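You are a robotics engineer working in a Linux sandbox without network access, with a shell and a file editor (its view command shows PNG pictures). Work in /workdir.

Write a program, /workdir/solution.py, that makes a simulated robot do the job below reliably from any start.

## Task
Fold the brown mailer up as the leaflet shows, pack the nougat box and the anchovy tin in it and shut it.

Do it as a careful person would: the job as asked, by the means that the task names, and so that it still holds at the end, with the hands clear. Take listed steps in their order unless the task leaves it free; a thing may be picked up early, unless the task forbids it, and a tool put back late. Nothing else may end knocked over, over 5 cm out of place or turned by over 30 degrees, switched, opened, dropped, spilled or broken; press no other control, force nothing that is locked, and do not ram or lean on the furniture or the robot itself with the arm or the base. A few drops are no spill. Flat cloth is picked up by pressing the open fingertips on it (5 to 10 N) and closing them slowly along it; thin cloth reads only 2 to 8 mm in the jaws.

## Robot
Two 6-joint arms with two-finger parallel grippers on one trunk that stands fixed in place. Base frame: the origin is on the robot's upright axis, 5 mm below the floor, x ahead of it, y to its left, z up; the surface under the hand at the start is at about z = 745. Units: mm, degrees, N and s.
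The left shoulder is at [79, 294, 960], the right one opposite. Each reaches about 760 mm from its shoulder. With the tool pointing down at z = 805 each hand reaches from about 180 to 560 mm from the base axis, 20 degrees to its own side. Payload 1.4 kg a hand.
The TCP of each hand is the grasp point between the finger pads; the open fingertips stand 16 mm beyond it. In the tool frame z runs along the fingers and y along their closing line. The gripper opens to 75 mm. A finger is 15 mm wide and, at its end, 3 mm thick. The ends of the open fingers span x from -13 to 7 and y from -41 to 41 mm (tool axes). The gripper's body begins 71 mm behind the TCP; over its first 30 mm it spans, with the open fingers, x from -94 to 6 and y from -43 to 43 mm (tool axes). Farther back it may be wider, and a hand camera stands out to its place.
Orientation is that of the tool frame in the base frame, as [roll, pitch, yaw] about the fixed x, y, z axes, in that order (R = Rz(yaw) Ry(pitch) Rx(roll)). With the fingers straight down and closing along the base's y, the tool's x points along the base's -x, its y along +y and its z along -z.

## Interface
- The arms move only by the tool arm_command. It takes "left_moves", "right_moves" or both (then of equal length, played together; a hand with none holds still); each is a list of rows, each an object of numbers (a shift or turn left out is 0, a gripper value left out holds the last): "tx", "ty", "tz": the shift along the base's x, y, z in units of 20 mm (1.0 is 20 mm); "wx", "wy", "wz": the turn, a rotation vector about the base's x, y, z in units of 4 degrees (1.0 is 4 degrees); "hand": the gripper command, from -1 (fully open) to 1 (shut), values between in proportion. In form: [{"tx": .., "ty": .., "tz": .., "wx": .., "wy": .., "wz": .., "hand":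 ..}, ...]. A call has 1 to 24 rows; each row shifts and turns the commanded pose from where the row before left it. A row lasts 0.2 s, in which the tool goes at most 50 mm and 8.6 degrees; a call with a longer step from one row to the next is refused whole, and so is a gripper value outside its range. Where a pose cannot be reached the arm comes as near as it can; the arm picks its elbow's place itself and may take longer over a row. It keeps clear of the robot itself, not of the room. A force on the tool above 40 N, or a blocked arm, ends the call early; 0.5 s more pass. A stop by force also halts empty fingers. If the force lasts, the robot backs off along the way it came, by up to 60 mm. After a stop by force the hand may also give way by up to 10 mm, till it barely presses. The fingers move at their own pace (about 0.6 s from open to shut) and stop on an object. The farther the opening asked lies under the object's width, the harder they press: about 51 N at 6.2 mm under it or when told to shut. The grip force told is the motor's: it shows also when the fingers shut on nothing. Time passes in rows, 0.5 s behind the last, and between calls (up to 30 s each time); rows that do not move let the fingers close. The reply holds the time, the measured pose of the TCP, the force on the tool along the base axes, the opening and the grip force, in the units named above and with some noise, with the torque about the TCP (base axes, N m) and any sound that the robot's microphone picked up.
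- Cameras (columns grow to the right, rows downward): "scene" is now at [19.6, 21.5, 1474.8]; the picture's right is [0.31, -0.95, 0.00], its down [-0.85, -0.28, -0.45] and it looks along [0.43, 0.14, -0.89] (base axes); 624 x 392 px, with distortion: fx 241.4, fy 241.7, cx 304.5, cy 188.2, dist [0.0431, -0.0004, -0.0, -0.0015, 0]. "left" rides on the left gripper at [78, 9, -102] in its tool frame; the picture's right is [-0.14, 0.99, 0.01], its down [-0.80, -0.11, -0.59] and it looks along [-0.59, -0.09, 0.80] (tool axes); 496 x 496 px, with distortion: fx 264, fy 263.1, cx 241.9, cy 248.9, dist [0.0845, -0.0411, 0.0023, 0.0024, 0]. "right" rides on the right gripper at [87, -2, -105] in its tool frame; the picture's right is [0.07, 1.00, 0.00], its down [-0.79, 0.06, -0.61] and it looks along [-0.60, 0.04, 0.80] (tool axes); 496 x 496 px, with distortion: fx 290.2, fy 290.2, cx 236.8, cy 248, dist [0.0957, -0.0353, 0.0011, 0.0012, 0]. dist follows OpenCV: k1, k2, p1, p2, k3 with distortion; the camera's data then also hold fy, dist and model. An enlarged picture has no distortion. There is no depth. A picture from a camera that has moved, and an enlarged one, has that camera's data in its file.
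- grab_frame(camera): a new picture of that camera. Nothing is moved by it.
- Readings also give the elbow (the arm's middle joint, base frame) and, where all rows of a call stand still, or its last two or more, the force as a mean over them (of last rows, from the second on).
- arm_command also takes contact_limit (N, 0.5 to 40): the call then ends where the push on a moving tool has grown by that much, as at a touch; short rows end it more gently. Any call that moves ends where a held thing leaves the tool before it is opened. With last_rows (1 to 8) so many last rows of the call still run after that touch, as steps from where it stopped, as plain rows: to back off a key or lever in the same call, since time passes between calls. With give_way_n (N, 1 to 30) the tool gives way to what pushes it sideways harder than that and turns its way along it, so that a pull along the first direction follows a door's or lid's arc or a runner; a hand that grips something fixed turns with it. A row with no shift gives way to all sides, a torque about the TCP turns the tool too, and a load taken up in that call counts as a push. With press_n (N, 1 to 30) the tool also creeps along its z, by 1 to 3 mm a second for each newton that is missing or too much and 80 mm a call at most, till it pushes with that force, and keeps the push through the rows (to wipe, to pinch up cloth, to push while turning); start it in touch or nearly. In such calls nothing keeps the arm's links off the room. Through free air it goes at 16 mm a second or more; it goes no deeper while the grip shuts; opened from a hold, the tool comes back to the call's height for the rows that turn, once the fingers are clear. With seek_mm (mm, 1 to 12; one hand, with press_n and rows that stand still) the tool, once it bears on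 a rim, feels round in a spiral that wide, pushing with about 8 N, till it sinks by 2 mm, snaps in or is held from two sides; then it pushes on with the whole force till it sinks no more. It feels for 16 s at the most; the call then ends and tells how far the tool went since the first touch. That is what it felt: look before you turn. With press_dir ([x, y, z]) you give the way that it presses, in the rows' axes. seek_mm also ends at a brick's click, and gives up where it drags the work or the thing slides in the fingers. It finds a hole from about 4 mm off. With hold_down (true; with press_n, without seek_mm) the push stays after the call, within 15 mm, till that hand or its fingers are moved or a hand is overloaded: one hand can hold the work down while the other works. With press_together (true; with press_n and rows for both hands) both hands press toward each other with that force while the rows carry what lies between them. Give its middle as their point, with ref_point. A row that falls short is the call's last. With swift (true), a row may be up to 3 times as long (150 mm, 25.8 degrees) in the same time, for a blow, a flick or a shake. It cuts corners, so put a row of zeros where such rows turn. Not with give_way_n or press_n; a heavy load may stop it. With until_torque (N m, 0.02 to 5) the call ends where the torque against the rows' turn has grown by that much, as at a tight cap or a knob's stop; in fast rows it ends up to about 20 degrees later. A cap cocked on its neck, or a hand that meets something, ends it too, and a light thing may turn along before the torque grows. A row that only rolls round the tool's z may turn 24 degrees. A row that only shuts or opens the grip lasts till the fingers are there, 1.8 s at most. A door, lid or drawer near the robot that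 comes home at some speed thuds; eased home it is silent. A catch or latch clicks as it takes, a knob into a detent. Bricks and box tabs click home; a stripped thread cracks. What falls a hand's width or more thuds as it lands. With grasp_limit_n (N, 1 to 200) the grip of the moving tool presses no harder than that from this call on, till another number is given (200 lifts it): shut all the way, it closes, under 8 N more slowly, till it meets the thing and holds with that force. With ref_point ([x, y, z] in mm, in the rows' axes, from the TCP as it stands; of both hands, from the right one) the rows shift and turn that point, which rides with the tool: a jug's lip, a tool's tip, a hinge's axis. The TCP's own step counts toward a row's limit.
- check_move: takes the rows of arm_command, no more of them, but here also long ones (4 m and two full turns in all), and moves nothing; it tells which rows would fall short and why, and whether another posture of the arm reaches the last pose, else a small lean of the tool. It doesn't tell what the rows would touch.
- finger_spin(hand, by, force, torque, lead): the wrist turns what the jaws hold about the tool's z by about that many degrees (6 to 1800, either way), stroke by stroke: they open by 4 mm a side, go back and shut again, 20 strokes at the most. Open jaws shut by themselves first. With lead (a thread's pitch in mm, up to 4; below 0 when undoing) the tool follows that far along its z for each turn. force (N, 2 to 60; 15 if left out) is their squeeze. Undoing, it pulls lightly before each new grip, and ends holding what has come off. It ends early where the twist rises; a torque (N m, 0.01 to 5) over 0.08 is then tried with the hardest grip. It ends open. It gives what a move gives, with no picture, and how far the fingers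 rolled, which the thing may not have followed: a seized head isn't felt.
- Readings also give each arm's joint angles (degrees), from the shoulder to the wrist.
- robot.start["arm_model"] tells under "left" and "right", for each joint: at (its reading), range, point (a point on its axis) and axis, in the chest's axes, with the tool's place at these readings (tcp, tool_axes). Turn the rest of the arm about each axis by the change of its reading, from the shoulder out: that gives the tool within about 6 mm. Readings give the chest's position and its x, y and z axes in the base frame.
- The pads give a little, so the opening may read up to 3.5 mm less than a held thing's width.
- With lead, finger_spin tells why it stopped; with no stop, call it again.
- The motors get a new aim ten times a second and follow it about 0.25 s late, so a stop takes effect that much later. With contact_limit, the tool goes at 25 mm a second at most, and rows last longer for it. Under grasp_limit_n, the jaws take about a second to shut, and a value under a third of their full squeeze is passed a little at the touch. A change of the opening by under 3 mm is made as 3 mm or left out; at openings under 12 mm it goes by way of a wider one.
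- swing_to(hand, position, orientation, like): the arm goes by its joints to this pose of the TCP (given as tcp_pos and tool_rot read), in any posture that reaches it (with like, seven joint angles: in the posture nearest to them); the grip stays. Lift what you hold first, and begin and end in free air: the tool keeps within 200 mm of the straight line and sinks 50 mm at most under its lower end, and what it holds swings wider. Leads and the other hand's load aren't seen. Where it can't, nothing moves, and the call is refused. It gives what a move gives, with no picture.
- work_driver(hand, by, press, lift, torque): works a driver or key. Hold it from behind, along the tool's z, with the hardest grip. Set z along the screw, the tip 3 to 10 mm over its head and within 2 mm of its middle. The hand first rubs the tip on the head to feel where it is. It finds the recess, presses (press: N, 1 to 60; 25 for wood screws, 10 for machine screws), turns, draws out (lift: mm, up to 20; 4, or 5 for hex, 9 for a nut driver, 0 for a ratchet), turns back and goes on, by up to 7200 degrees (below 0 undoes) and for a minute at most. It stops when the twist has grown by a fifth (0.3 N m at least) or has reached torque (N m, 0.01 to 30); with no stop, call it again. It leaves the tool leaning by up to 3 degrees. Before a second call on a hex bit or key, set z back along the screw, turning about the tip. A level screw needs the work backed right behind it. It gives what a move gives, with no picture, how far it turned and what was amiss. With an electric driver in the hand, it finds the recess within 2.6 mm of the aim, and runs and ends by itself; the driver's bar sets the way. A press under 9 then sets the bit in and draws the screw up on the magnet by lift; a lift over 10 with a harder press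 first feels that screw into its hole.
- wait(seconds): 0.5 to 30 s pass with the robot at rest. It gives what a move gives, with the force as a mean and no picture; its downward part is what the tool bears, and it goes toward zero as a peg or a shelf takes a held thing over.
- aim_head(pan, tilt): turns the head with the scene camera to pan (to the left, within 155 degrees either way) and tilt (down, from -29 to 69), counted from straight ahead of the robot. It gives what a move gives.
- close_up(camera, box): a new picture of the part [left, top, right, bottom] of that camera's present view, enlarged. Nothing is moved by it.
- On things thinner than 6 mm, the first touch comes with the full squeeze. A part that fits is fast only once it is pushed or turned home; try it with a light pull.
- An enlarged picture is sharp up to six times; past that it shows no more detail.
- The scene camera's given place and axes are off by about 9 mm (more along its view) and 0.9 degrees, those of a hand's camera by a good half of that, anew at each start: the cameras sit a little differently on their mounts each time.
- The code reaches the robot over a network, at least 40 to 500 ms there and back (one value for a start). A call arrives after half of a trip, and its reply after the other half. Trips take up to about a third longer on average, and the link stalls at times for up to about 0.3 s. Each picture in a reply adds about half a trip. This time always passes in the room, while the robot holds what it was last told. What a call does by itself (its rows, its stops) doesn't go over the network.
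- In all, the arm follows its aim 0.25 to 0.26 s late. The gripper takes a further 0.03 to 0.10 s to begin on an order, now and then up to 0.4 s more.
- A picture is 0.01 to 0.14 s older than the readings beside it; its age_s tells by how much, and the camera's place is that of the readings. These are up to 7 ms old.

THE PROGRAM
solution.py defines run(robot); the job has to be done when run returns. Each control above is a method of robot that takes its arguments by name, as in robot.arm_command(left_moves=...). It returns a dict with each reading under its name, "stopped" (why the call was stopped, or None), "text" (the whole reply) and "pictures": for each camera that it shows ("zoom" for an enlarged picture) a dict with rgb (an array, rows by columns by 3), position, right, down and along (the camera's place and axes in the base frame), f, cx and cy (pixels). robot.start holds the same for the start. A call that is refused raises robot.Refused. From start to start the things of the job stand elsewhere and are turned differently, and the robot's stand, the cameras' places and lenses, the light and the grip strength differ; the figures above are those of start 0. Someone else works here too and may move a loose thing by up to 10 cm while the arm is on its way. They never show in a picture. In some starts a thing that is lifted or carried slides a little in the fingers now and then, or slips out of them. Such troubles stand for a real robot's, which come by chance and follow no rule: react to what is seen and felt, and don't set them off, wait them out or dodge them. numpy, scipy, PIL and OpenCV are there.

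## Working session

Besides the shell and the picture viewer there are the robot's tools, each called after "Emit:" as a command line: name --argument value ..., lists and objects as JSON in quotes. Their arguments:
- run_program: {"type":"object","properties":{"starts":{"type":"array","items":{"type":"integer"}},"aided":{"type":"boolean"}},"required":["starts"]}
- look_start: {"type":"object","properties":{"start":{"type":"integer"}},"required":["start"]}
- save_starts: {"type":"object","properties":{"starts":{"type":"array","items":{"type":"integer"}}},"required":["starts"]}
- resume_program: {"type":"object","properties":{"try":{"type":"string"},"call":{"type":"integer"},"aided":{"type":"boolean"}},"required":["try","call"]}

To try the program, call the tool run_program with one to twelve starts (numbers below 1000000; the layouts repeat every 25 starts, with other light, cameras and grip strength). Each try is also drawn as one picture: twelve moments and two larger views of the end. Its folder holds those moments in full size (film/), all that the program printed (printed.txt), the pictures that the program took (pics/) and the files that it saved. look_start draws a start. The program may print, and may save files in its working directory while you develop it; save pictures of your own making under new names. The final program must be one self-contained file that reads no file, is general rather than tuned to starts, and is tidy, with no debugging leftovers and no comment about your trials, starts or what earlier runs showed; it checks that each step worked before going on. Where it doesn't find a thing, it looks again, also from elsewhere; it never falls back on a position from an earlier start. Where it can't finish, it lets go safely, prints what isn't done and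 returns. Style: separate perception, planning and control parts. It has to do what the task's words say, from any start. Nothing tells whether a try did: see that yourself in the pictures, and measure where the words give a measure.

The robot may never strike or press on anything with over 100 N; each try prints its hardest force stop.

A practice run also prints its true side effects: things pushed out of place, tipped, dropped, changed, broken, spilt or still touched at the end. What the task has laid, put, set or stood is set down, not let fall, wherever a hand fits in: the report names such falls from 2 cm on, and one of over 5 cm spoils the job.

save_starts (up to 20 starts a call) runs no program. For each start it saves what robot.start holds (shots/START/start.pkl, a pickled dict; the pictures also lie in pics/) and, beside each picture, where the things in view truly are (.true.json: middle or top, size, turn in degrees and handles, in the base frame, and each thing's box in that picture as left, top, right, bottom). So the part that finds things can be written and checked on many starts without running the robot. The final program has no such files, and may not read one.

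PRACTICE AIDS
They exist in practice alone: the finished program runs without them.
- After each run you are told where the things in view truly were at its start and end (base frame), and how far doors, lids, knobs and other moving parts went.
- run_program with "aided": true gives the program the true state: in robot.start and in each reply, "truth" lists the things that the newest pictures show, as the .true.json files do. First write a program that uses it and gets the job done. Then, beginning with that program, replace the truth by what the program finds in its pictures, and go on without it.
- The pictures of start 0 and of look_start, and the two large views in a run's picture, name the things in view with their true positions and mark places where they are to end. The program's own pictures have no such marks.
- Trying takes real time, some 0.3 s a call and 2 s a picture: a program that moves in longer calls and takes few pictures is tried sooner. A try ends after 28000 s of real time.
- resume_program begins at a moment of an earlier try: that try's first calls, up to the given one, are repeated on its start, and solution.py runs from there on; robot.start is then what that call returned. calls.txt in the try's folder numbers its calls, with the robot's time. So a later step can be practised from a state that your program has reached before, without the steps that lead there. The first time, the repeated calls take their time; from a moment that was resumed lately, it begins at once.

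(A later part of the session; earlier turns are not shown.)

```bash
cd /workdir && cat src/e_hands.py
```

```text
# ======================================================================================
# Control: what the hands do to the mailer and the goods
# ======================================================================================

CREASE_SET = 0.58  # a crease that is held bent for some seconds keeps this share of the bend


class Hands:
    """The single operations. Each starts from the mailer as last seen and leaves it as it is expected to be."""

    def __init__(self, body):
        self.body = body
        self.left, self.right = self.body.arms["left"], self.body.arms["right"]
        self.mailer = None
        self.presses = 0  # on the side that was rolled last

    @property
    def tabs_clicked(self):
        """Whether both tabs of the side that was rolled last have clicked into their slots."""
        return self.body.clicks >= 2

    # --- Basic moves

    def travel(self, arm, way, height=150):
        """Waypoints through free air to a pose, passing over the work at this height or more."""
        level = self.mailer.centre[2] + height
        return [replace(arm.aloft(arm.goal, level), speed=35), replace(arm.aloft(way, level), speed=40, by_joints=True),
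                replace(way, speed=30)]

    def rest(self, *arms):
        away = [arm for arm in arms or (self.left, self.right) if np.linalg.norm(arm.goal.p - READY[arm.hand]) > 1]
        if away:
            self.body.move({arm: self.travel(arm, Way(READY[arm.hand], DOWN), 200) for arm in away})
        for arm in away:
            if arm.astray:
                self.body.swing(arm, READY[arm.hand])

    def stand_aside(self, *arms):
        """Takes the hands out of each other's way and out of the head's view of the table."""
        self.body.move({arm: [replace(arm.aloft(arm.goal, READY[arm.hand][2] - 20), speed=35), aside(arm.hand)]
                        for arm in arms or (self.left, self.right)})

    def in_turn(self, action):
        """Does something with each hand, the less loaded first. One that is held up tries again after the other."""
        waiting = sorted((self.left, self.right), key=lambda arm: np.linalg.norm(arm.load))
        for arm in waiting * 3:
            with suppress(Trouble):
                if arm in waiting:
                    action(arm)
                    waiting.remove(arm)

    def withdraw(self, arm):
        """Lets go of whatever the hand holds or presses, and draws it back."""
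        here = arm.aloft(arm.here, 0)
        arm.move(replace(here, rows=3, **SLACK), Way(width=min(75, arm.opening + 14 * (arm.opening > 1.5)), rows=4),
                 arm.aloft(here.back(70, speed=10), 0))
        self.rest(arm)
        self.stand_aside(arm)

    def expect(self, angles):
        self.mailer = self.mailer.folded(angles)

    def press(self, arm, way, force):
        """Presses the fingertips down, and no harder than it takes for the force to be felt."""
        arm.move(*self.travel(arm, way.above(15)), replace(way, speed=6), Way(force=-0.7 * force * Z, rows=4))
        arm.move(Way(force=-min(force, 1.75 * force - arm.felt[2]) * Z, rows=2))

    def lift_off(self, arm):
        arm.move(Way(rows=4, **SLACK), arm.goal.above(15, speed=8))

    def take(self, arm, grip, opening=55, approach=45):
        """Closes the jaws on a panel's faces."""
        way = grip.way(self.mailer, width=opening, **SLACK)
        arm.move(way.back(approach), replace(way, speed=12), Way(width=0, rows=5), Way(rows=3), grasp_limit_n=35)
        if not 0.8 < arm.opening < 9:
            raise Trouble(f"the jaws missed the {grip.panel}")

    def carry(self, arm, grip, state, **load):
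        """Takes a gripped panel along to another state of the mailer."""
        state = self.mailer.folded(state) if isinstance(state, dict) else state
        arm.move(*grip.path(self.mailer, state, arm.load[:3], **load))
        self.mailer = state

    def let_go(self, arm, opening=40, retreat=45):
        arm.move(Way(rows=3, **SLACK), Way(width=opening, rows=3), Way(), arm.goal.back(retreat, speed=15))

    def pry_up(self, arm, name, goal, along=0.0):
        """Raises a flat flap off the table by rocking the spanning jaws about the finger at its crease."""
        span = Span.across(self.mailer, name, along)
        down = span.way(-3, 75, width=75)
        angle = self.mailer.angles[name]
        arm.move(*self.travel(arm, down.above(12 + span.depth * sin(angle))), Way(), replace(down, speed=4),
                 span.way(-3, 75, 22, 3, rows=3), Way())
        while angle < goal:
            arm.move(span.way(-3, span.depth * cos(angle) + 4, 24, 3 if angle < 5 else 0, width=0), Way(rows=8), grasp_limit_n=12)
            opening = arm.opening
            stroke = min(13 + 1.2 * angle, 55)
            arm.move(*span.swing(-3, stroke, opening, 24, stroke / 16))
            self.body.wait(4)
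            self.note(f"stroke {opening} {self.body.readings[arm.hand+'_grip_force']}", arm, 1)
            slipped = arm.opening < opening - 15
            arm.move(span.way(stroke, 72, 16, width=72, rows=3), Way())
            if slipped:
                break
            angle += 0.9 * (CREASE_SET * (angle + stroke + 3) - angle)
            arm.move(*span.swing(stroke, -3, 72, 16))
        arm.move(Way(rows=3, **SLACK), arm.goal.back(8, speed=4), arm.goal.back(65, speed=20))
        self.expect({name: angle})

    def push_round(self, arm, push, goal, tool=None, dwell=6, most=22):
        """Pushes a panel round to an angle, as hard as it takes, and holds it there for the crease to set."""
        effort, ahead = np.zeros(3), push.angle_of(arm.goal.p)
        for _ in range(50):
            angle = push.angle_of(arm.here.p)
            lag = push.lag(arm.here.p, ahead)
            effort = np.clip(effort + np.clip(0.17 * (lag - np.clip(lag, -1, 1) * (0, 1.5, 1.5)), -1.5, 1.5), -3, (most, 3, 3))
            ahead = min(ahead + 12, angle + 20, goal)
            arm.move(Way(push.at(ahead), tool and tool(ahead), push.frame(ahead) @ effort, rows=2))
            angle > 125 and self.trace(f"{angle:.0f}/{effort[0]:.0f}")
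            dwell -= angle > goal - 5 or effort[0] == most
            if dwell < 0:
                break
        self.note("pushed", arm, 1)
        rest = CREASE_SET * angle
        arm.move(*[Way(push.at(a), tool and tool(a), max(0, a - rest) / (angle - rest) * push.frame(a) @ effort)
                   for a in np.linspace(angle, rest - 8, 10)])

    def drag(self, paths, goal):
        """Slides and turns the flat blank under two fingertips."""
        plans = dict(zip((self.left, self.right), paths))
        self.body.move({arm: self.travel(arm, ways[0].above(15, **SLACK), 80) for arm, ways in plans.items()})
        self.body.move({arm: [replace(ways[0], speed=5, **SLACK), Way(force=-7 * Z, rows=3)] for arm, ways in plans.items()})
        self.body.follow({arm: ways + ways[-1:] * 2 for arm, ways in plans.items()}, most=vec(4, 4, 0))
        self.note(f"drag {(paths[0][0].p-self.mailer.centre)@self.mailer.axes} to {goal.centre[:2]} {goal.yaw:.0f}", self.left), self.note(f"drag {(paths[1][0].p-self.mailer.centre)@self.mailer.axes}", self.right)
        self.body.move({arm: [replace(arm.aloft(arm.here, 0), rows=3, **SLACK), arm.aloft(arm.here, goal.centre[2] + 30)]
                        for arm in plans})
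        self.mailer = goal

    # --- The folds

    def push_front_wall(self):
        """Slides a fingertip under the pried wall and folds it well past upright, since it springs back."""
        arm, axes = self.right, self.mailer.axes
        push = Push.on(self.mailer, "front wall", (-30, -102))

        def tool(angle):
            return axes @ rot(np.interp(angle, (60, 150), (58, 28)) * X) @ rot(-22 * Y) @ DOWN

        self.hold_base(self.left, (-25, 15), 35)
        outside = Way(self.mailer.at(-30, -135, 0), tool(0), width=0)
        arm.move(*self.travel(arm, outside.above(25), 120), replace(outside, speed=5),
                 Way(self.mailer.at(-30, -98, 0), force=-1.5 * Z, speed=5), Way(rows=2), Way(push.at(18), speed=4, **SLACK))
        self.push_round(arm, push, 162, tool, most=14)
        arm.move(arm.goal.back(60))
        self.lift_off(self.left)
        self.expect({"front wall": 90, "left front ear": -38, "right front ear": -38})

    def hold_base(self, arm, point, lean, pitch=20):
        self.press(arm, Way(self.mailer.at(*point, CARD / 2), rot(-SIDE[arm.hand] * lean * X) @ rot(-pitch * Y) @ DOWN, width=0), 24)

    def lift_lid(self):
        """Takes the tuck flap and pulls the lid up taut, which starts the back wall's crease."""
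        arm = self.left
        self.expect({"tuck": self.mailer.angles["tuck"] + 10})
        grip = Grip("tuck", (0, 247), -60, -1)
        arm.move(*self.travel(arm, grip.way(self.mailer).back(45), 70))
        self.take(arm, grip, 45)
        for wall, lid, tuck, pull, pause in ((8, 2, 33, 6, 0), (45, 15, 5, 7, 3), (80, 15, -15, 7, 5), (48, 8, -8, 0, 0)):
            along = self.mailer.axes @ vec(0, cos(wall + lid + 15), sin(wall + lid + 15))
            self.carry(arm, grip, {"back wall": wall, "lid": lid, "tuck": tuck}, force=pull * along)
            if pause:
                self.body.wait(pause)
        self.let_go(arm, retreat=75)

    def push_back_wall(self):
        """Folds the back wall well past upright from behind, since it springs back."""
        arm, axes = self.left, self.mailer.axes
        push = Push.on(self.mailer, "back wall", (-10, 109))
        from_behind = axes @ rot(-58 * X) @ rot(-22 * Y) @ DOWN
        start = Way(push.at(max(45, self.mailer.angles["back wall"] - 10)) + 15 * axes[:, 1], from_behind, width=0)
        behind = replace(start, p=self.mailer.at(-10, 260, 60))
        over = behind.above(110, R=rot(25 * axes[:, 0]) @ start.R)
        arm.move(*self.travel(arm, over, 230), behind, replace(start, speed=15))
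        self.push_round(arm, push, 162, dwell=7, most=20)
        self.note("sprung", arm, 2)
        arm.move(behind, over)
        self.expect({"back wall": 87, "lid": -44, "tuck": 0, "left back ear": -35, "right back ear": -35})

    def raise_back_wall(self):
        self.hold_base(self.right, (-15, -13), 18)
        if self.mailer.angles["back wall"] < 35:
            self.lift_lid()
            self.note("lifted", self.left, 2)
        self.push_back_wall()
        self.lift_off(self.right)

    def shift(self, stages):
        """Slides the mailer over the table by its front wall. That sets the wall: for the ears, or for the sides to pass it."""
        arm, grip = self.left, Grip("front wall", (-25, -85), 80, 1)
        arm.move(*self.travel(arm, grip.way(self.mailer, width=50).back(60), 210))
        self.take(arm, grip)
        if self.mailer.spread:
            self.carry(arm, grip, {"front wall": 92 if self.mailer.angles["right front ear"] < 45 else 87})
        for stage in stages:
            self.carry(arm, grip, replace(stage, angles=self.mailer.angles))
        self.let_go(arm)

    def fold_ear(self, side, end):
        arm, name = self.body.arms[side], f"{side} {end} ear"
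        push = Push.on(self.mailer, name, (-126 * SIDE[side], 67 if end == "back" else -64))

        def tool(angle):
            pitch = np.interp(angle, (0, 100), (17, 0)) if end == "back" else 0
            return rot(25 * unit(np.cross(push.onward(max(angle, 90)), Z))) @ tilted(side, 0, pitch, 75)

        first = self.mailer.angles[name] - 22
        outside = Way(push.at(first, 1.75) + 5 * Z, tool(first), width=0, speed=12)
        arm.move(*self.travel(arm, outside.back(110), 120), Way(), outside, Way(push.at(first - 4), speed=8))
        self.push_round(arm, push, 146, tool, dwell=5, most=6)
        arm.move(arm.goal.back(75, speed=15))
        self.expect({name: 86})

    def fold_ears(self, side, ends):
        holder = self.body.arms[OTHER[side]]
        self.hold_base(holder, (15 * SIDE[side], 5), 20, 28)
        for end in ends:
            self.fold_ear(side, end)
        self.lift_off(holder)

    def astride(self, arm, y, z, pitch=30):
        """A pose with the jaws astride the hand's own side of the box."""
        return Way(self.mailer.at(-90.5 * SIDE[arm.hand], y, z), self.mailer.axes @ rot(90 * Z) @ rot(-pitch * Y) @ DOWN)

    def clamp(self, arm, way, press=0):
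        """Comes down astride a side and shuts the jaws on it."""
        over = way.above(self.mailer.centre[2] + 75 - way.p[2], width=45)
        arm.move(*self.travel(arm, over), Way(), way.above(8, speed=12), Way(width=18, rows=3), replace(way, speed=4),
                 Way(force=-press * Z, rows=4), Way(width=0, rows=5), Way(rows=4), grasp_limit_n=35)

    def hold_side(self, arm):
        """Holds the box by a side. The fingertips stand on the base, so that no load on the ears makes the walls lean."""
        self.clamp(arm, self.astride(arm, 13, 4), 14)
        self.note("clamped", arm, 1)

    def draw_back_wall(self, arm):
        """Draws the back wall upright by its ear, as the lid's weight makes it sag."""
        hinge, upright = self.mailer.at(*PANELS["back wall"].crease), self.astride(arm, 29, 18, 36)
        turns = [rot((wall - 90) * self.mailer.axes[:, 0]) for wall in np.linspace(self.mailer.angles["back wall"], 89, 8)]
        ways = [Way(hinge + turn @ (upright.p - hinge), turn @ upright.R) for turn in turns]
        self.clamp(arm, ways[0])
        arm.move(Way(force=-10 * Z, rows=3), *ways)
        self.body.wait(5)
        self.note("upright", arm, 1)
        self.let_go(arm, 30, 70)
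        self.expect({"back wall": 88})

    def raise_side(self, side):
        """One hand lifts the box, so that the other gets a finger under the flat side and can fold it up."""
        arm, holder, roll = self.body.arms[side], self.body.arms[OTHER[side]], Roll(self.mailer, side)
        self.hold_side(holder)
        held = holder.goal
        self.body.move({holder: [Way(rows=3, **SLACK), held.above(36, speed=5)], arm: self.travel(arm, roll.beneath(155, 4), 120)})
        self.note("lifted", arm, 1)
        arm.move(roll.beneath(105, 6))
        holder.move(replace(held, speed=5), Way(force=-14 * Z, rows=4))
        self.note("under", arm, 2)
        arm.move(roll.beneath(102, 15, 0.5), roll.beneath(93, 40, 1), roll.beneath(82, 65, 1.5), roll.beneath(74, 86, 1.5), Way(rows=15),
                 roll.beneath(74, 50), roll.beneath(130, 18))
        self.note("raised", arm, 2)
        self.let_go(holder, 30, 85)
        self.expect({f"{side} outer wall": 48})

    def roll_side(self, side):
        """Stands an outer wall up, rolls the inner wall over the ears and works its tabs into their slots."""
        arm, holder, roll = self.body.arms[side], self.body.arms[OTHER[side]], Roll(self.mailer, side)
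        self.hold_side(holder)
        self.body.clicks = self.presses = 0
        arm.move(*self.travel(arm, roll.beneath(130, 18)), roll.beneath(48, 35), roll.beneath(48, 65, 0.5), roll.beneath(48, 82, 1.5))
        self.note("outer", arm, 2)
        arm.follow([roll.astride(104, 47, 58, width, 1) for width in (15, 25, 35, 45, 54)], grasp_limit_n=40)
        arm.follow([roll.astride(103, 48, lean, min(54, 46 + lean / 3), 0, 2 * cos(lean), 0.04) for lean in (48, 38, 28, 18, 8, 0)])
        self.note("over", arm, 1)
        arm.follow([roll.astride(98, z, 0, 46, 0.5, 3, 0.04) for z in (42, 35, 28, 21, 18)])
        self.note("down", arm, 1)
        if arm.here.p[2] - arm.goal.p[2] > 25:
            raise Trouble(f"the {side} inner wall does not go down")
        arm.follow([roll.astride(96, 17, 0, width, 1) for width in (38, 30, 22, 15)], grasp_limit_n=46)
        self.note("shut", arm, 1)
        self.squeeze_side(arm)
        self.let_go(holder, 30, 85)
        self.press_side(arm)
        self.expect(on_side(side, ROLLED))

    def squeeze_side(self, arm):
        """Squeezes a rolled side till its tabs are over their slots, wipes them in with a light grip and lets go."""
        arm.move(Way(width=15), Way(rows=3), Way(width=0), Way(rows=12), grasp_limit_n=52)
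        self.note(f"squeezed {arm.squeeze}", arm, 1)
        arm.move(Way(rows=5), grasp_limit_n=7)
        for _ in range(3):
            if arm.squeeze > 18 and not self.tabs_clicked:  # the gripper has left the small change out
                arm.move(Way(width=14), Way(rows=3), Way(width=8), Way(rows=7), grasp_limit_n=200)
                self.note(f"regrip {arm.squeeze}", arm, 1)
        if not self.tabs_clicked and arm.opening < 12:
            arm.move(arm.here.above(-11, force=-15 * Z, speed=1.2), Way(rows=4))
            self.note(f"seat {arm.squeeze}", arm, 1)
        arm.move(replace(arm.here, rows=3, **SLACK))
        self.let_go(arm, 30, 70)
        self.note("free", arm, 1)

    def press_side(self, arm):
        """Presses on a rolled side with a finger's flank, which takes its tabs to the bottom of their slots."""
        leaning = self.mailer.axes @ rot(90 * Z) @ tilted(arm.hand, 52, 22)
        self.press(arm, Way(self.mailer.at(-78 * SIDE[arm.hand], 0, 62), leaning, width=0), 23)
        self.body.wait(6)
        self.note(f"top {arm.felt}", arm, 1)
        self.lift_off(arm)
        self.presses += 1

    def seat_tabs(self, side):
        """Takes hold of a side that is rolled in already, and works its tabs home."""
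        arm = self.body.arms[side]
        self.clamp(arm, self.astride(arm, 4, 18, 24))
        self.squeeze_side(arm)
        self.press_side(arm)

    def fold_wing(self, side):
        """Folds a wing of the lid well past upright while the other hand holds the box."""
        arm, name = self.body.arms[side], f"{side} lid wing"
        lid, goal = self.mailer.angles["lid"], 155 if self.mailer.angles[name] < 70 else 164

        def finger(wing, give, force=0.0):
            """The wing's edge rides on the finger's flank until it is upright; then the tip wipes it down."""
            turn, shift = self.mailer.folded({name: wing, "lid": lid + give}).placement(name)
            lean = np.interp(wing, (30, 90), (50, 6))
            R = self.mailer.axes @ rot(90 * Z) @ rot(-40 * Y) @ rot(-lean * SIDE[side] * X) @ DOWN
            if wing <= 90:
                p = turn @ vec(-SIDE[side] * 132, 160, 0) + shift + R @ vec(0, 9 * SIDE[side], np.interp(wing, (50, 90), (24, 18)))
            else:
                p = turn @ vec(-SIDE[side] * 118, 158, -4) + shift
            return Way(p, R, force * turn[:, 2], width=0, speed=8)

        holder, under = self.body.arms[OTHER[side]], finger(-12, 0)
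        self.clamp(holder, self.astride(holder, -5, 20))
        holder.move(Way(force=-15 * Z, rows=3))
        arm.move(*self.travel(arm, replace(under, p=under.p - 40 * SIDE[side] * self.mailer.axes[:, 0]), 200), under)
        arm.move(finger(25, 11, 0.5), finger(45, 14, 1), finger(65, 13, 1.5))
        self.note("w65", arm, 1)
        arm.move(finger(90, 6, 2), finger(110, 0, 2.5), finger(130, -8, 2.5), finger(goal, -19, 2.5), Way(rows=20))
        self.note("wend", arm, 1)
        arm.move(finger(140, -18, 1.5), finger(115, -6, 0.5), finger(92, 0), finger(70, 0), finger(70, 0).back(60))
        self.let_go(holder, 30, 70)
        self.expect({name: 90})

    def fold_tuck(self, goal=120):
        arm = self.left
        grip = Grip("tuck", (0, 247), -60, -1)
        self.hold_base(self.right, (0, -15), 12)
        arm.move(*self.travel(arm, grip.way(self.mailer, width=45).back(45), 200))
        self.take(arm, grip, 45)
        wall = self.mailer.angles["back wall"]
        self.carry(arm, grip, {"lid": 108 - goal - wall, "tuck": goal})
        self.body.wait(5)
        self.note("tucked", arm, 2)
        self.carry(arm, grip, {"lid": 30 - wall, "tuck": CREASE_SET * goal})
        self.let_go(arm, 30, 60)
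        self.lift_off(self.right)

    def shut(self):
        """One hand brings the lid down while the other bends the tuck in behind the front wall."""
        left, right, mailer = self.left, self.right, self.mailer
        wall, tuck = mailer.angles["back wall"], min(mailer.angles["tuck"], 80)
        from_front = mailer.axes @ rot(58 * X) @ rot(-22 * Y) @ DOWN

        def on_lid(rise, force=0.0):
            turn, shift = mailer.folded({"lid": rise - wall}).placement("lid")
            R = mailer.axes @ rot(-np.interp(rise, (60, 130), (58, 32)) * X) @ rot(-22 * Y) @ DOWN
            return Way(turn @ vec(0, np.interp(rise, (45, 138), (200, 180)), -4) + shift, R, force * turn[:, 2], width=0, speed=5)

        def on_tuck(rise, bend, force=0.0):
            turn, shift = mailer.folded({"lid": rise - wall, "tuck": bend}).placement("tuck")
            return Way(turn @ vec(0, 252, -4) + shift, from_front, force * turn[:, 2], width=0, speed=5)

        start = min(wall + mailer.angles["lid"], 138)
        first, stop = on_lid(start - 15), Way(mailer.at(0, -60, 45), from_front, width=0, speed=5)
        left.move(*self.travel(left, replace(first, p=first.p + 45 * mailer.axes[:, 1]), 200), first)
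        if start < 115:
            right.move(*self.travel(right, stop.back(25)), stop)
        left.move(*(on_lid(rise, 1) for rise in np.linspace(start, 138, 10)), Way(rows=3))
        self.note("lid138", left, 1)
        if np.linalg.norm(left.here.p - left.goal.p) > 11:
            left.move(on_lid(138, 4), Way(rows=10), on_lid(138, 1.5))
            self.note("lid138", left, 1)
        beside = on_tuck(138, tuck - 25).back(30, speed=15)
        right.move(*([stop.back(70, speed=15), beside] if start < 115 else self.travel(right, beside)))
        for bend in (tuck, 85, 100, 112):
            right.move(on_tuck(138, bend, (bend - tuck) / 20), Way())
        self.note("tuck112", right, 1)
        rises = (142, 147, 152, 156, 159, 159, 159, 159)
        self.body.follow({left: [on_lid(rise, 2) for rise in rises], right: [on_tuck(rise, 112, 2) for rise in rises]}, most=7 * Z)
        self.note("both159", right, 1), self.note("both159", left)
        right.move(on_tuck(159, 80), on_tuck(159, 80).back(40))
        for rise, force in ((170, 3), (180, 4), (180, 7), (180, 10)):
            left.move(on_lid(rise, force), Way(rows=8))
            self.note(f"home{rise}", left, 1)
        gap = (left.here.p - left.goal.p)[2]
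        left.move(Way(rows=4, **SLACK), on_lid(165), on_lid(135), on_lid(135).back(40, speed=15))
        self.expect({"lid": 91, "tuck": 89})
        return gap < 3

    # --- The goods

    def pick(self, arm, way, lift):
        arm.move(way.above(25, width=75), Way(rows=2), replace(way, speed=8), Way(width=0), Way(rows=8), grasp_limit_n=10)
        self.note("picked", arm, 1)
        if 36 < arm.opening < 55:
            arm.move(replace(lift, speed=8), Way(rows=2))
        if not 36 < arm.opening < 55:
            raise Trouble("the jaws do not hold the packet")

    def put(self, arm, way):
        width = arm.opening
        if width < 36:
            raise Trouble("the packet has slipped out of the jaws")
        arm.move(way.above(14, speed=9))
        arm.follow([way.above(z, **SLACK) for z in (14, 13, 12, 11, 7, 3, 0, -2, -3, -3)])
        self.note("placed", arm, 1)
        arm.move(Way(rows=3, **SLACK), Way(width=min(75, width + 12), rows=3), Way(), replace(arm.aloft(way, way.p[2] + 70), speed=12))
```

```bash
cd /workdir && cat src/c_planning.py src/d_control.py
```

```text
# ======================================================================================
# Planning
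# ======================================================================================

class Trouble(Exception):
    """A step could not be done or did not work."""


@dataclass
class Way:
    """A waypoint of the point midway between the fingertips. What is None stays as it was."""
    p: np.ndarray = None
    R: np.ndarray = None
    force: np.ndarray = None  # what the hand is to exert there
    torque: np.ndarray = None
    width: float = None
    speed: float = 25  # mm a row
    turn: float = 6  # degrees a row
    rows: int = 1
    by_joints: bool = False

    def back(self, distance, **changes):
        return replace(self, p=self.p - distance * self.R[:, 2], **changes)

    def above(self, height, **changes):
        return replace(self, p=self.p + height * Z, **changes)


SLACK = dict(force=np.zeros(3), torque=np.zeros(3))
READY = {"left": vec(290, 350, 950), "right": vec(290, -240, 950)}

WALLS_UP = {"front wall": 90, "back wall": 87, "lid": -44}
HALF_ROLLED = {"outer wall": 52, "wall top": 50, "inner wall": 60}
AJAR = {"lid": 52, "tuck": 68}
ROLLED = {"outer wall": 90, "wall top": 90, "inner wall": 89, "front ear": 90, "back ear": 90}


def on_side(side, angles):
    return {f"{side} {name}": angle for name, angle in angles.items()}


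def tilted(hand, lean=0, pitch=0, yaw=0):
    """The tool's axes with the wrist leant to the hand's own side and pitched toward the robot."""
    return rot(-SIDE[hand] * lean * X) @ rot(-pitch * Y) @ rot(SIDE[hand] * yaw * Z) @ DOWN


def aside(hand):
    return Way(vec(290, 420 * SIDE[hand], 1110), tilted(hand, 0, 60, 25), speed=45, by_joints=True)


def viewpoints(hand, blank):
    """Poses like those of the work, from which the hand's camera sees the blank."""
    for lean, pitch, yaw, distance in ((0, 0, 0, 330), (15, 15, 0, 330), (35, 15, 0, 290), (55, 22, 0, 330), (50, 15, -20, 400),
                                       (20, 28, 0, 300), (0, 30, 0, 300), (-12, 12, -20, 230), (0, 5, -50, 210),
                                       (20, 10, 40, 230), (25, 5, 75, 260), (5, 22, 75, 230)):
        R = tilted(hand, lean, pitch, yaw)
        tip = blank.at(0, 40, 0) + 50 * SIDE[hand] * Y - R @ (vec(82, 0, -120) + distance * unit(vec(-0.25, 0, 1)))
        yield Way(vec(np.clip(tip[0], 290, 410), max(tip[1], -240), tip[2]), R, width=0)


def shortfall(values, least):
    return np.maximum(0, least - values)


class Stations:
    """Where the mailer is to stand for each part of the work."""

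    SIDES_REACH = ((221, 132, 63), (226, 158, 167), (430, 55, 131), (304, 135, 363))  # the right hand's outermost places there

    def __init__(self, table, blank):
        def best(xs, ys, yaw, cost):
            places = np.array([(x, y, blank.centre[2]) for x in xs for y in ys])
            return Mailer(places[np.argmin(cost(places))], yaw)

        def cramped(places, yaws, angles={}):
            points = np.vstack([outline for yaw in yaws for outline in Mailer(np.zeros(3), yaw).folded(angles).outlines()])
            return shortfall(table.room(places[:, None] + points).min(axis=1), 35) + shortfall(table.support(places), 100)

        def detour(places, *stops):
            return 0.1 * np.linalg.norm(places[:, :2] - np.mean(stops, axis=0)[:2], axis=1)

        self.walls = best(range(405, 486, 10), range(50, 161, 10), -3, lambda places: (
            cramped(places, (-8, 2)) + shortfall(table.support(places + 274 * Y), 50)
            + shortfall(560 - 0.8 * places[:, 1], places[:, 0]) + detour(places, (405, 80))))
        self.turning = best(range(335, 506, 10), range(50, 181, 10), -3, lambda places: (
            cramped(places, np.linspace(wrap(blank.yaw), 0, 30)) + detour(places, self.walls.centre)))
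        self.sides = best(range(395, 461, 5), range(0, 56, 5), -90, lambda places: (
            shortfall(table.support(places), 95) + detour(places, (410, 0.3 * blank.centre[1]))
            + 0.5 * shortfall(table.headroom(places[:, None] + self.SIDES_REACH @ rot(90 * Z)).min(axis=1), 60)))
        self.pivot = best(range(340, 471, 10), range(20, 201, 10), -45, lambda places: (
            cramped(places, range(-90, 1, 6), WALLS_UP) + detour(places, self.walls.centre, self.sides.centre)))
        self.packing = best(range(410, 451, 5), (10,), 0, lambda places: shortfall(table.support(places), 85) + 0.1 * places[:, 0])

    def route(self, mailer, goal):
        """The stages from one station to another. With its sides still spread, the mailer turns where there is room."""
        sweeping = mailer.spread and abs(wrap(goal.yaw - mailer.yaw)) > 25
        return [replace(self.pivot, yaw=yaw) for yaw in (mailer.yaw, goal.yaw) if sweeping] + [goal]


def workspace(table, blank, stations):
    """The distance of each cell of the table from what the mailer and the low parts of the hands will sweep."""
    def stages(*route):
        return [first.toward(last, t) for first, last in zip(route, route[1:]) for t in np.linspace(0, 1, 20)]

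    turning, walls, sides = stations.turning, stations.walls, stations.sides
    swept = [outline for stage in stages(blank, replace(turning, yaw=blank.yaw), turning, walls) for outline in stage.outlines()]
    swept += [stage.centre + rectangle(450, 150) @ stage.axes.T for stage in stages(walls, *stations.route(walls, sides))]
    swept += [walls.at(-60, 50, 0) + rectangle(210, 640), sides.at(0, -45, 0) + rectangle(200, 750), sides.centre + rectangle(300, 500),
              stations.packing.centre + rectangle(240, 480)]
    return table.signed_distance(~table.grid.mask(swept))


def parking_places(table, room, packet, others):
    """Places for a packet, from the one that is best out of the way."""
    feet = table.grid.points[::3, ::3].reshape(-1, 3)
    places = []
    for yaw in range(0, 180, 30):
        rim = feet[:, None] + Packet(packet.name, np.zeros(3), yaw).rim
        cost = (shortfall(table.lookup(room, rim).min(axis=1), 35) + 3 * shortfall(table.support(rim).min(axis=1), 25)
                + 3 * shortfall(table.room(rim).min(axis=1), 30) + 0.03 * np.linalg.norm(feet - packet.foot, axis=1)
                + 0.03 * abs(wrap(yaw - packet.yaw, 180))
                + sum(3 * shortfall(np.linalg.norm(feet - other.foot, axis=1), 160) for other in others))
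        places += [(cost[i], Packet(packet.name, feet[i], yaw)) for i in np.flatnonzero(cost < 90)]
    return [place for _, place in sorted(places, key=lambda pair: pair[0])]


def packed_place(mailer, name):
    """The packets go one on the other in the middle of the box, where the lid's wings and tuck pass them."""
    beneath = list(WARES.values())[:list(WARES).index(name)]
    return Packet(name, mailer.at(0, 0, CARD / 2 + sum(ware.size[2] for ware in beneath)), mailer.yaw)


DRAG_SPOTS = [(0, 240), (0, 180)] + [(side * x, y) for side in (-1, 1)
                                     for x, y in ((114, -82), (130, 0), (185, 0), (114, 82), (105, 170))]


def drag_paths(models, table, blank, goal):
    """For each hand, a path for the fingertips on a small panel of the blank, or None if no such pair is in reach."""
    shares = np.linspace(0, 1, 3 + int(abs(wrap(goal.yaw - blank.yaw)) / 4 + np.linalg.norm(goal.centre - blank.centre) / 12))
    paths = [np.array([blank.toward(goal, t).at(*spot, CARD / 2) for t in shares]) for spot in DRAG_SPOTS]
    paths = [np.vstack([path, path[-1] + 10 * unit(path[-1] - path[-2])]) for path in paths if table.support(path).min() > 25]

    def options(model):
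        for path in paths:
            for lean, pitch in ((18, 20), (18, 10), (28, 26), (12, 0)):
                R = tilted(model.hand, lean, pitch)
                joints = [model.joints(p, R, 6) for p in path[[0, len(path) // 2, -1]]]
                if all(q is not None and headroom(model, table, q) > 15 for q in joints):
                    yield path, R
                    break

    def worth(pair):
        (left, _), (right, _) = pair
        return -abs((left - right)[:, 1].min() - 240) - shortfall(table.support(np.vstack([left, right])).min(), 70) * 3

    pairs = [(left, right) for left, right in product(*map(options, models)) if (left[0] - right[0])[:, 1].min() > 140]
    return [[Way(p, R, 4 * unit(onward) - 7 * Z, width=0, rows=2) for p, onward in zip(path, np.gradient(path, axis=0))]
            for path, R in max(pairs, key=worth)] if pairs else None


def headroom(model, table, q):
    """How far the bulky parts of a hand keep from what stands round the table."""
    return table.headroom(hand_bulges(model.hand, q) + model.shift).min() - 35


@dataclass
class Grasp:
    """A hold across a packet's long sides."""
    hand: str
    pitch: float
    yaws: list  # roughly, the tool's turn at each place where it takes or leaves the packet

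    def way(self, packet, stage, **details):
        yaw = self.yaws[stage] + wrap(packet.yaw - self.yaws[stage], 180)
        return self.holding(packet.foot, yaw, **details)

    def holding(self, foot, yaw, **details):
        return Way(foot + 4.5 * Z, rot(yaw * Z) @ rot(-self.pitch * Y) @ DOWN, **details)

    def route(self, start, end, obstacles):
        """The straight way from one place to another, no higher than the points of the obstacles demand."""
        feet, yaws = np.linspace(start.foot, end.foot, 25), np.linspace(*wrap(vec(*self.yaws)), 25)
        for foot, yaw in zip(feet, yaws):
            beneath = np.all(abs((obstacles - foot) @ rot(yaw * Z))[:, :2] < (95, 58), axis=1)
            foot[2] = max([foot[2] + 8, *obstacles[beneath, 2]]) + 22
        feet[:, 2] = ndimage.maximum_filter1d(feet[:, 2], 5)
        return [self.holding(foot, yaw, speed=18) for foot, yaw in zip(feet, yaws)]


def choose_grasp(models, table, start, end):
    """How easily a packet is reached at both places, and with which hand and hold."""
    def ease(model, pitch, yaw, packet):
        way = Grasp(model.hand, pitch, [yaw]).way(packet, 0)
        q, above = model.joints(way.p, way.R), model.joints(way.p + 45 * Z, way.R)
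        if q is None or above is None:
            return -np.inf
        leeway = min(12, *np.ravel([q, above] - JOINT_LOW), *np.ravel(JOINT_HIGH - [q, above]))
        return leeway - shortfall(headroom(model, table, q), 25) / 3

    options = []
    for model in models:
        for pitch in (15, 22, 29, 8, 0):
            best = [max((ease(model, pitch, yaw, packet) + cos(yaw), yaw) for yaw in (packet.yaw, packet.yaw + 180))
                    for packet in (start, end)]
            options.append((min(best)[0] - abs(pitch - 15) / 10, Grasp(model.hand, pitch, [yaw for _, yaw in best])))
    return max(options, key=lambda pair: pair[0])


@dataclass
class Grip:
    """A hold on a panel's two faces: where the fingertips lie and point in the flat blank."""
    panel: str
    point: tuple
    direction: float
    face: int  # 1 if the tool's y points out of the panel's inner face, else -1

    def way(self, mailer, **details):
        R, t = mailer.placement(self.panel)
        return Way(R @ vec(*self.point, 0) + t, R @ tool_frame(heading(self.direction), self.face * Z), **details)

    def path(self, first, last, start=np.zeros(3), force=np.zeros(3)):
        """Carries the panel from one state of the mailer to another while the force changes evenly."""
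        turns = [wrap(last.yaw - first.yaw)] + [last.angles[name] - angle for name, angle in first.angles.items()]
        count = int(max(np.linalg.norm(last.centre - first.centre) / 3, *map(abs, turns)) / 5) + 1
        return [self.way(first.toward(last, t), force=start + t * (force - start)) for t in np.arange(1, count + 1) / count]


@dataclass
class Push:
    """A fingertip that turns a panel about its crease by pushing on its outer face."""
    hinge: np.ndarray
    axis: np.ndarray
    lever: np.ndarray  # from the hinge to the fingertip while the panel lies flat

    @classmethod
    def on(cls, mailer, name, point):
        panel = PANELS[name]
        R, t = mailer.placement(panel.parent)
        tip = vec(*point, -CARD / 2 - 2.5)
        hinge = panel.crease + panel.axis * ((tip - panel.crease) @ panel.axis)
        return cls(R @ hinge + t, R @ panel.axis, R @ (tip - hinge))

    def at(self, angle, stretch=1.0):
        return self.hinge + rot(self.axis * angle) @ self.lever * stretch

    def onward(self, angle):
        return unit(np.cross(self.axis, self.at(angle) - self.hinge))

    def frame(self, angle):
        """The directions along the arc, away from the hinge and along the crease."""
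        return np.column_stack([self.onward(angle), unit(self.at(angle) - self.hinge), self.axis])

    def lag(self, p, angle):
        now = self.angle_of(p)
        return (self.at(now) - p) @ self.frame(now) + np.radians(angle - now) * np.linalg.norm(self.lever) * X

    def angle_of(self, p):
        return 90 + atan2((p - self.hinge) @ self.onward(90), (p - self.hinge) @ self.onward(0))


@dataclass
class Roll:
    """Poses of the hand that rolls a side in, given by where its outer fingertip is."""
    mailer: Mailer
    side: str

    def astride(self, distance, height, lean, width=0, inward=0, down=0, torque=0, speed=5):
        out = self.mailer.axes @ PANELS[f"{self.side} outer wall"].outward
        axis = np.cross(out, Z)
        turn = rot(-lean * axis)
        return Way(self.mailer.centre + distance * out + height * Z - turn @ out * width / 2,
                   turn @ rot((self.mailer.yaw + 90) * Z) @ rot(-22 * Y) @ DOWN, -inward * out - down * Z, torque * axis, width, speed, turn=4)

    def beneath(self, radius, angle, force=0):
        """The shut jaws under the side, at a distance from its first crease."""
        return self.astride(93.2 + radius * cos(angle), radius * sin(angle), 58, 0, force * sin(angle), -force * cos(angle), speed=8)


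@dataclass
class Span:
    """Open jaws across a flat flap: one finger presses behind its crease, the other takes its edge."""
    pivot: np.ndarray
    outward: np.ndarray
    upright: np.ndarray
    depth: float

    @classmethod
    def across(cls, mailer, name, along=0.0):
        panel = PANELS[name]
        outward = mailer.axes @ panel.outward
        closing = outward * np.sign(outward[1])
        pivot = mailer.at(*(panel.crease - 7 * panel.outward + along * panel.axis + CARD / 2 * Z))
        return cls(pivot, outward, rot(-10 * closing) @ tool_frame(-Z, closing), max((panel.outline - panel.crease) @ panel.outward))

    def way(self, lean, opening, press=0.0, edge_press=0.0, **details):
        turn = rot(np.cross(self.outward, Z) * lean)
        half = turn @ self.outward * opening / 2
        return Way(self.pivot + half, turn @ self.upright, force=-(press + edge_press) * Z,
                   torque=np.cross(half / 1000, (press - edge_press) * Z), **details)

    def swing(self, first, last, opening, press, step=4.5):
        return [self.way(lean, opening, press) for lean in np.linspace(first, last, int(abs(last - first) / step) + 2)[1:]]


# ======================================================================================
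# Control
# ======================================================================================

class Arm:
    """Turns waypoints into command rows that allow for the joints' friction and softness."""

    def __init__(self, body, hand):
        self.body, self.hand, self.model = body, hand, ArmModel(hand)
        self.width = body.readings[f"{hand}_grip_width"]
        self.astray = False  # a move has fallen short, so the commanded pose is in doubt
        self.start_from(*self.read_pose())

    def start_from(self, p, R):
        self.command = (p, R)
        self.aim = inverse(self.hand, p, R)
        self.trend, self.load = np.zeros(6), np.zeros(6)

    def read_pose(self):
        readings = self.body.readings
        return (vec(*readings[f"{self.hand}_tcp_pos"]),
                Rotation.from_euler("xyz", readings[f"{self.hand}_tool_rot"], degrees=True).as_matrix())

    @property
    def joints(self):
        return inverse(self.hand, *self.read_pose())

    @property
    def opening(self):
        return self.body.readings[f"{self.hand}_grip_width"]

    @property
    def squeeze(self):
        return self.body.readings[f"{self.hand}_grip_force"]

    @property
    def felt(self):
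        return self.body.readings[f"{self.hand}_ft_force"]

    @property
    def here(self):
        return Way(*self.model.pose(self.joints))

    @property
    def goal(self):
        return Way(*self.model.pose(self.aim))

    @property
    def sample(self):
        return self.aim, self.load, self.width

    def reach(self, p, R):
        q = self.model.joints(p, R)
        if q is None:
            raise Trouble(f"the {self.hand} hand cannot reach {np.round(p)}")
        return q

    def aloft(self, way, level):
        """The pose raised to a level, and drawn toward the ready pose as far as the arm's reach demands."""
        turn = rotvec(DOWN @ way.R.T)
        for t in np.linspace(0, 1, 41):
            raised = replace(way, p=vec(*(way.p + t * (READY[self.hand] - way.p))[:2], max(level, way.p[2])), R=rot(t * turn) @ way.R)
            if self.model.joints(raised.p, raised.R) is not None:
                return raised
        raise Trouble(f"the {self.hand} hand cannot get above {np.round(way.p)}")

    def samples(self, ways):
        """Joint angles, load and opening for each row along the waypoints."""
        samples = []
        (p0, R0), q0, load0, width0 = self.model.pose(self.aim), self.aim, self.load, self.width
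        for way in ways:
            p, R = p0 if way.p is None else way.p, R0 if way.R is None else way.R
            load = np.r_[load0[:3] if way.force is None else way.force, load0[3:] if way.torque is None else way.torque]
            width = width0 if way.width is None else way.width
            q, turn = q0 if way.p is None else self.reach(p, R), rotvec(R @ R0.T)
            count = max(way.rows, np.linalg.norm(p - p0) / way.speed, np.linalg.norm(turn) / way.turn,
                        way.by_joints * np.linalg.norm(q - q0) / 7)
            count = int(np.ceil(count))
            for t in np.arange(1, count + 1) / count:
                straight = None if way.by_joints else self.model.joints(p0 + t * (p - p0), rot(t * turn) @ R0)
                joints = q0 + t * (q - q0) if straight is None else straight
                samples.append((joints, load0 + t * (load - load0), width0 + t * (width - width0)))
            p0, R0, q0, load0, width0 = p, R, q, load, width
        return samples

    def row(self, q, load, width):
        """The command row that takes the arm on to these joint angles, so that it exerts this load there."""
        self.trend = np.clip(self.trend + (q - self.aim) / 0.12, -1, 1)
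        self.aim, self.load, self.width = q, load, width
        unloaded, give = q + JOINT_FRICTION * self.trend - JOINT_SAG, np.degrees(jacobian(self.hand, q).T @ load / JOINT_STIFFNESS)
        for part in np.linspace(1, 0.5, 11):
            p, R = forward(self.hand, np.clip(unloaded + part * give, JOINT_LOW + 0.7, JOINT_HIGH - 0.7))
            if clear_of_trunk(self.hand, p, R):
                break
        shift, turn = p - self.command[0], rotvec(R @ self.command[1].T)
        share = 1 / max(1, np.linalg.norm(shift) / 49, np.linalg.norm(turn) / 8.4)
        shift, turn = share * shift, share * turn
        self.command = (self.command[0] + shift, rot(turn) @ self.command[1])
        values = (*shift / 20, *turn / 4, np.clip(1 - width / 37.5, -1, 1))
        return dict(zip(("tx", "ty", "tz", "wx", "wy", "wz", "hand"), map(float, values)))

    def move(self, *ways, **options):
        self.body.move({self: ways}, **options)

    def follow(self, ways, **options):
        self.body.follow({self: ways}, **options)


class Body:
    """The robot: its latest readings and its two arms."""

    def __init__(self, robot):
        self.robot, self.readings = robot, robot.start
        self.clicks = 0  # heard since the count was last cleared
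        self.arms = {hand: Arm(self, hand) for hand in SIDE}

    def call(self, control, **arguments):
        try:
            reply = getattr(self.robot, control)(**arguments)
        except self.robot.Refused as refusal:
            raise Trouble(f"{control} was refused: {refusal}") from None
        if "left_tcp_pos" in reply:
            self.readings = reply
        self.clicks += str(reply.get("heard")).count("click")
        return reply

    def wait(self, seconds):
        self.call("wait", seconds=seconds)

    def move(self, plans, **options):
        """Plays the waypoints of one arm or of both together."""
        samples = {arm: arm.samples(ways) for arm, ways in plans.items()}
        while any(samples.values()):
            count = min(24, max(map(len, samples.values())))
            rows = {arm: [(arm.row(*(todo[i] if i < len(todo) else arm.sample)), dict(vars(arm))) for i in range(count)]
                    for arm, todo in samples.items()}
            reply = self.call("arm_command", **{f"{arm.hand}_moves": [row for row, _ in rows[arm]] for arm in rows}, **options)
            cut = re.search(r"(?:stopped in|out of reach.*?) row (\d+)", reply["text"])
            count = int(cut[1]) if cut else count
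            for arm in rows:
                vars(arm).update(rows[arm][count - 1][1])
                del samples[arm][:count]
            if cut or reply["stopped"]:
                self.recover(reply["stopped"])
                samples = {arm: [arm.sample] * 3 + samples.get(arm, []) for arm in self.arms.values()}

    def recover(self, stop):
        """A stop leaves both arms limp where they are. The move may go on only if it was card giving way in the jaws."""
        harmless = "left the tool" in str(stop)
        for arm in self.arms.values():
            arm.astray = True
            if harmless:
                arm.command = arm.read_pose()
            elif stop:
                arm.start_from(*arm.read_pose())
        if not harmless:
            raise Trouble(f"a move was cut short: {stop or 'out of reach'}")

    def follow(self, plans, most=6, **options):
        """Goes from waypoint to waypoint, and pushes harder the more a hand lags behind."""
        efforts = {arm: np.zeros(3) for arm in plans}
        for ways in zip(*plans.values()):
            for arm in plans:
                lag = arm.goal.p - arm.here.p
                efforts[arm] = np.clip(efforts[arm] + np.clip(0.15 * (lag - np.clip(lag, -1, 1)), -1.5, 1.5), -most, most)
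            self.move({arm: [replace(way, force=way.force + efforts[arm])] for arm, way in zip(plans, ways)}, **options)

    def swing(self, arm, p):
        """Swings through free air to a place, which also makes the commanded pose known exactly."""
        self.call("swing_to", hand=arm.hand, position=p.tolist(), orientation=[180, 0, 180])
        arm.start_from(p, DOWN)
        arm.astray = False
```

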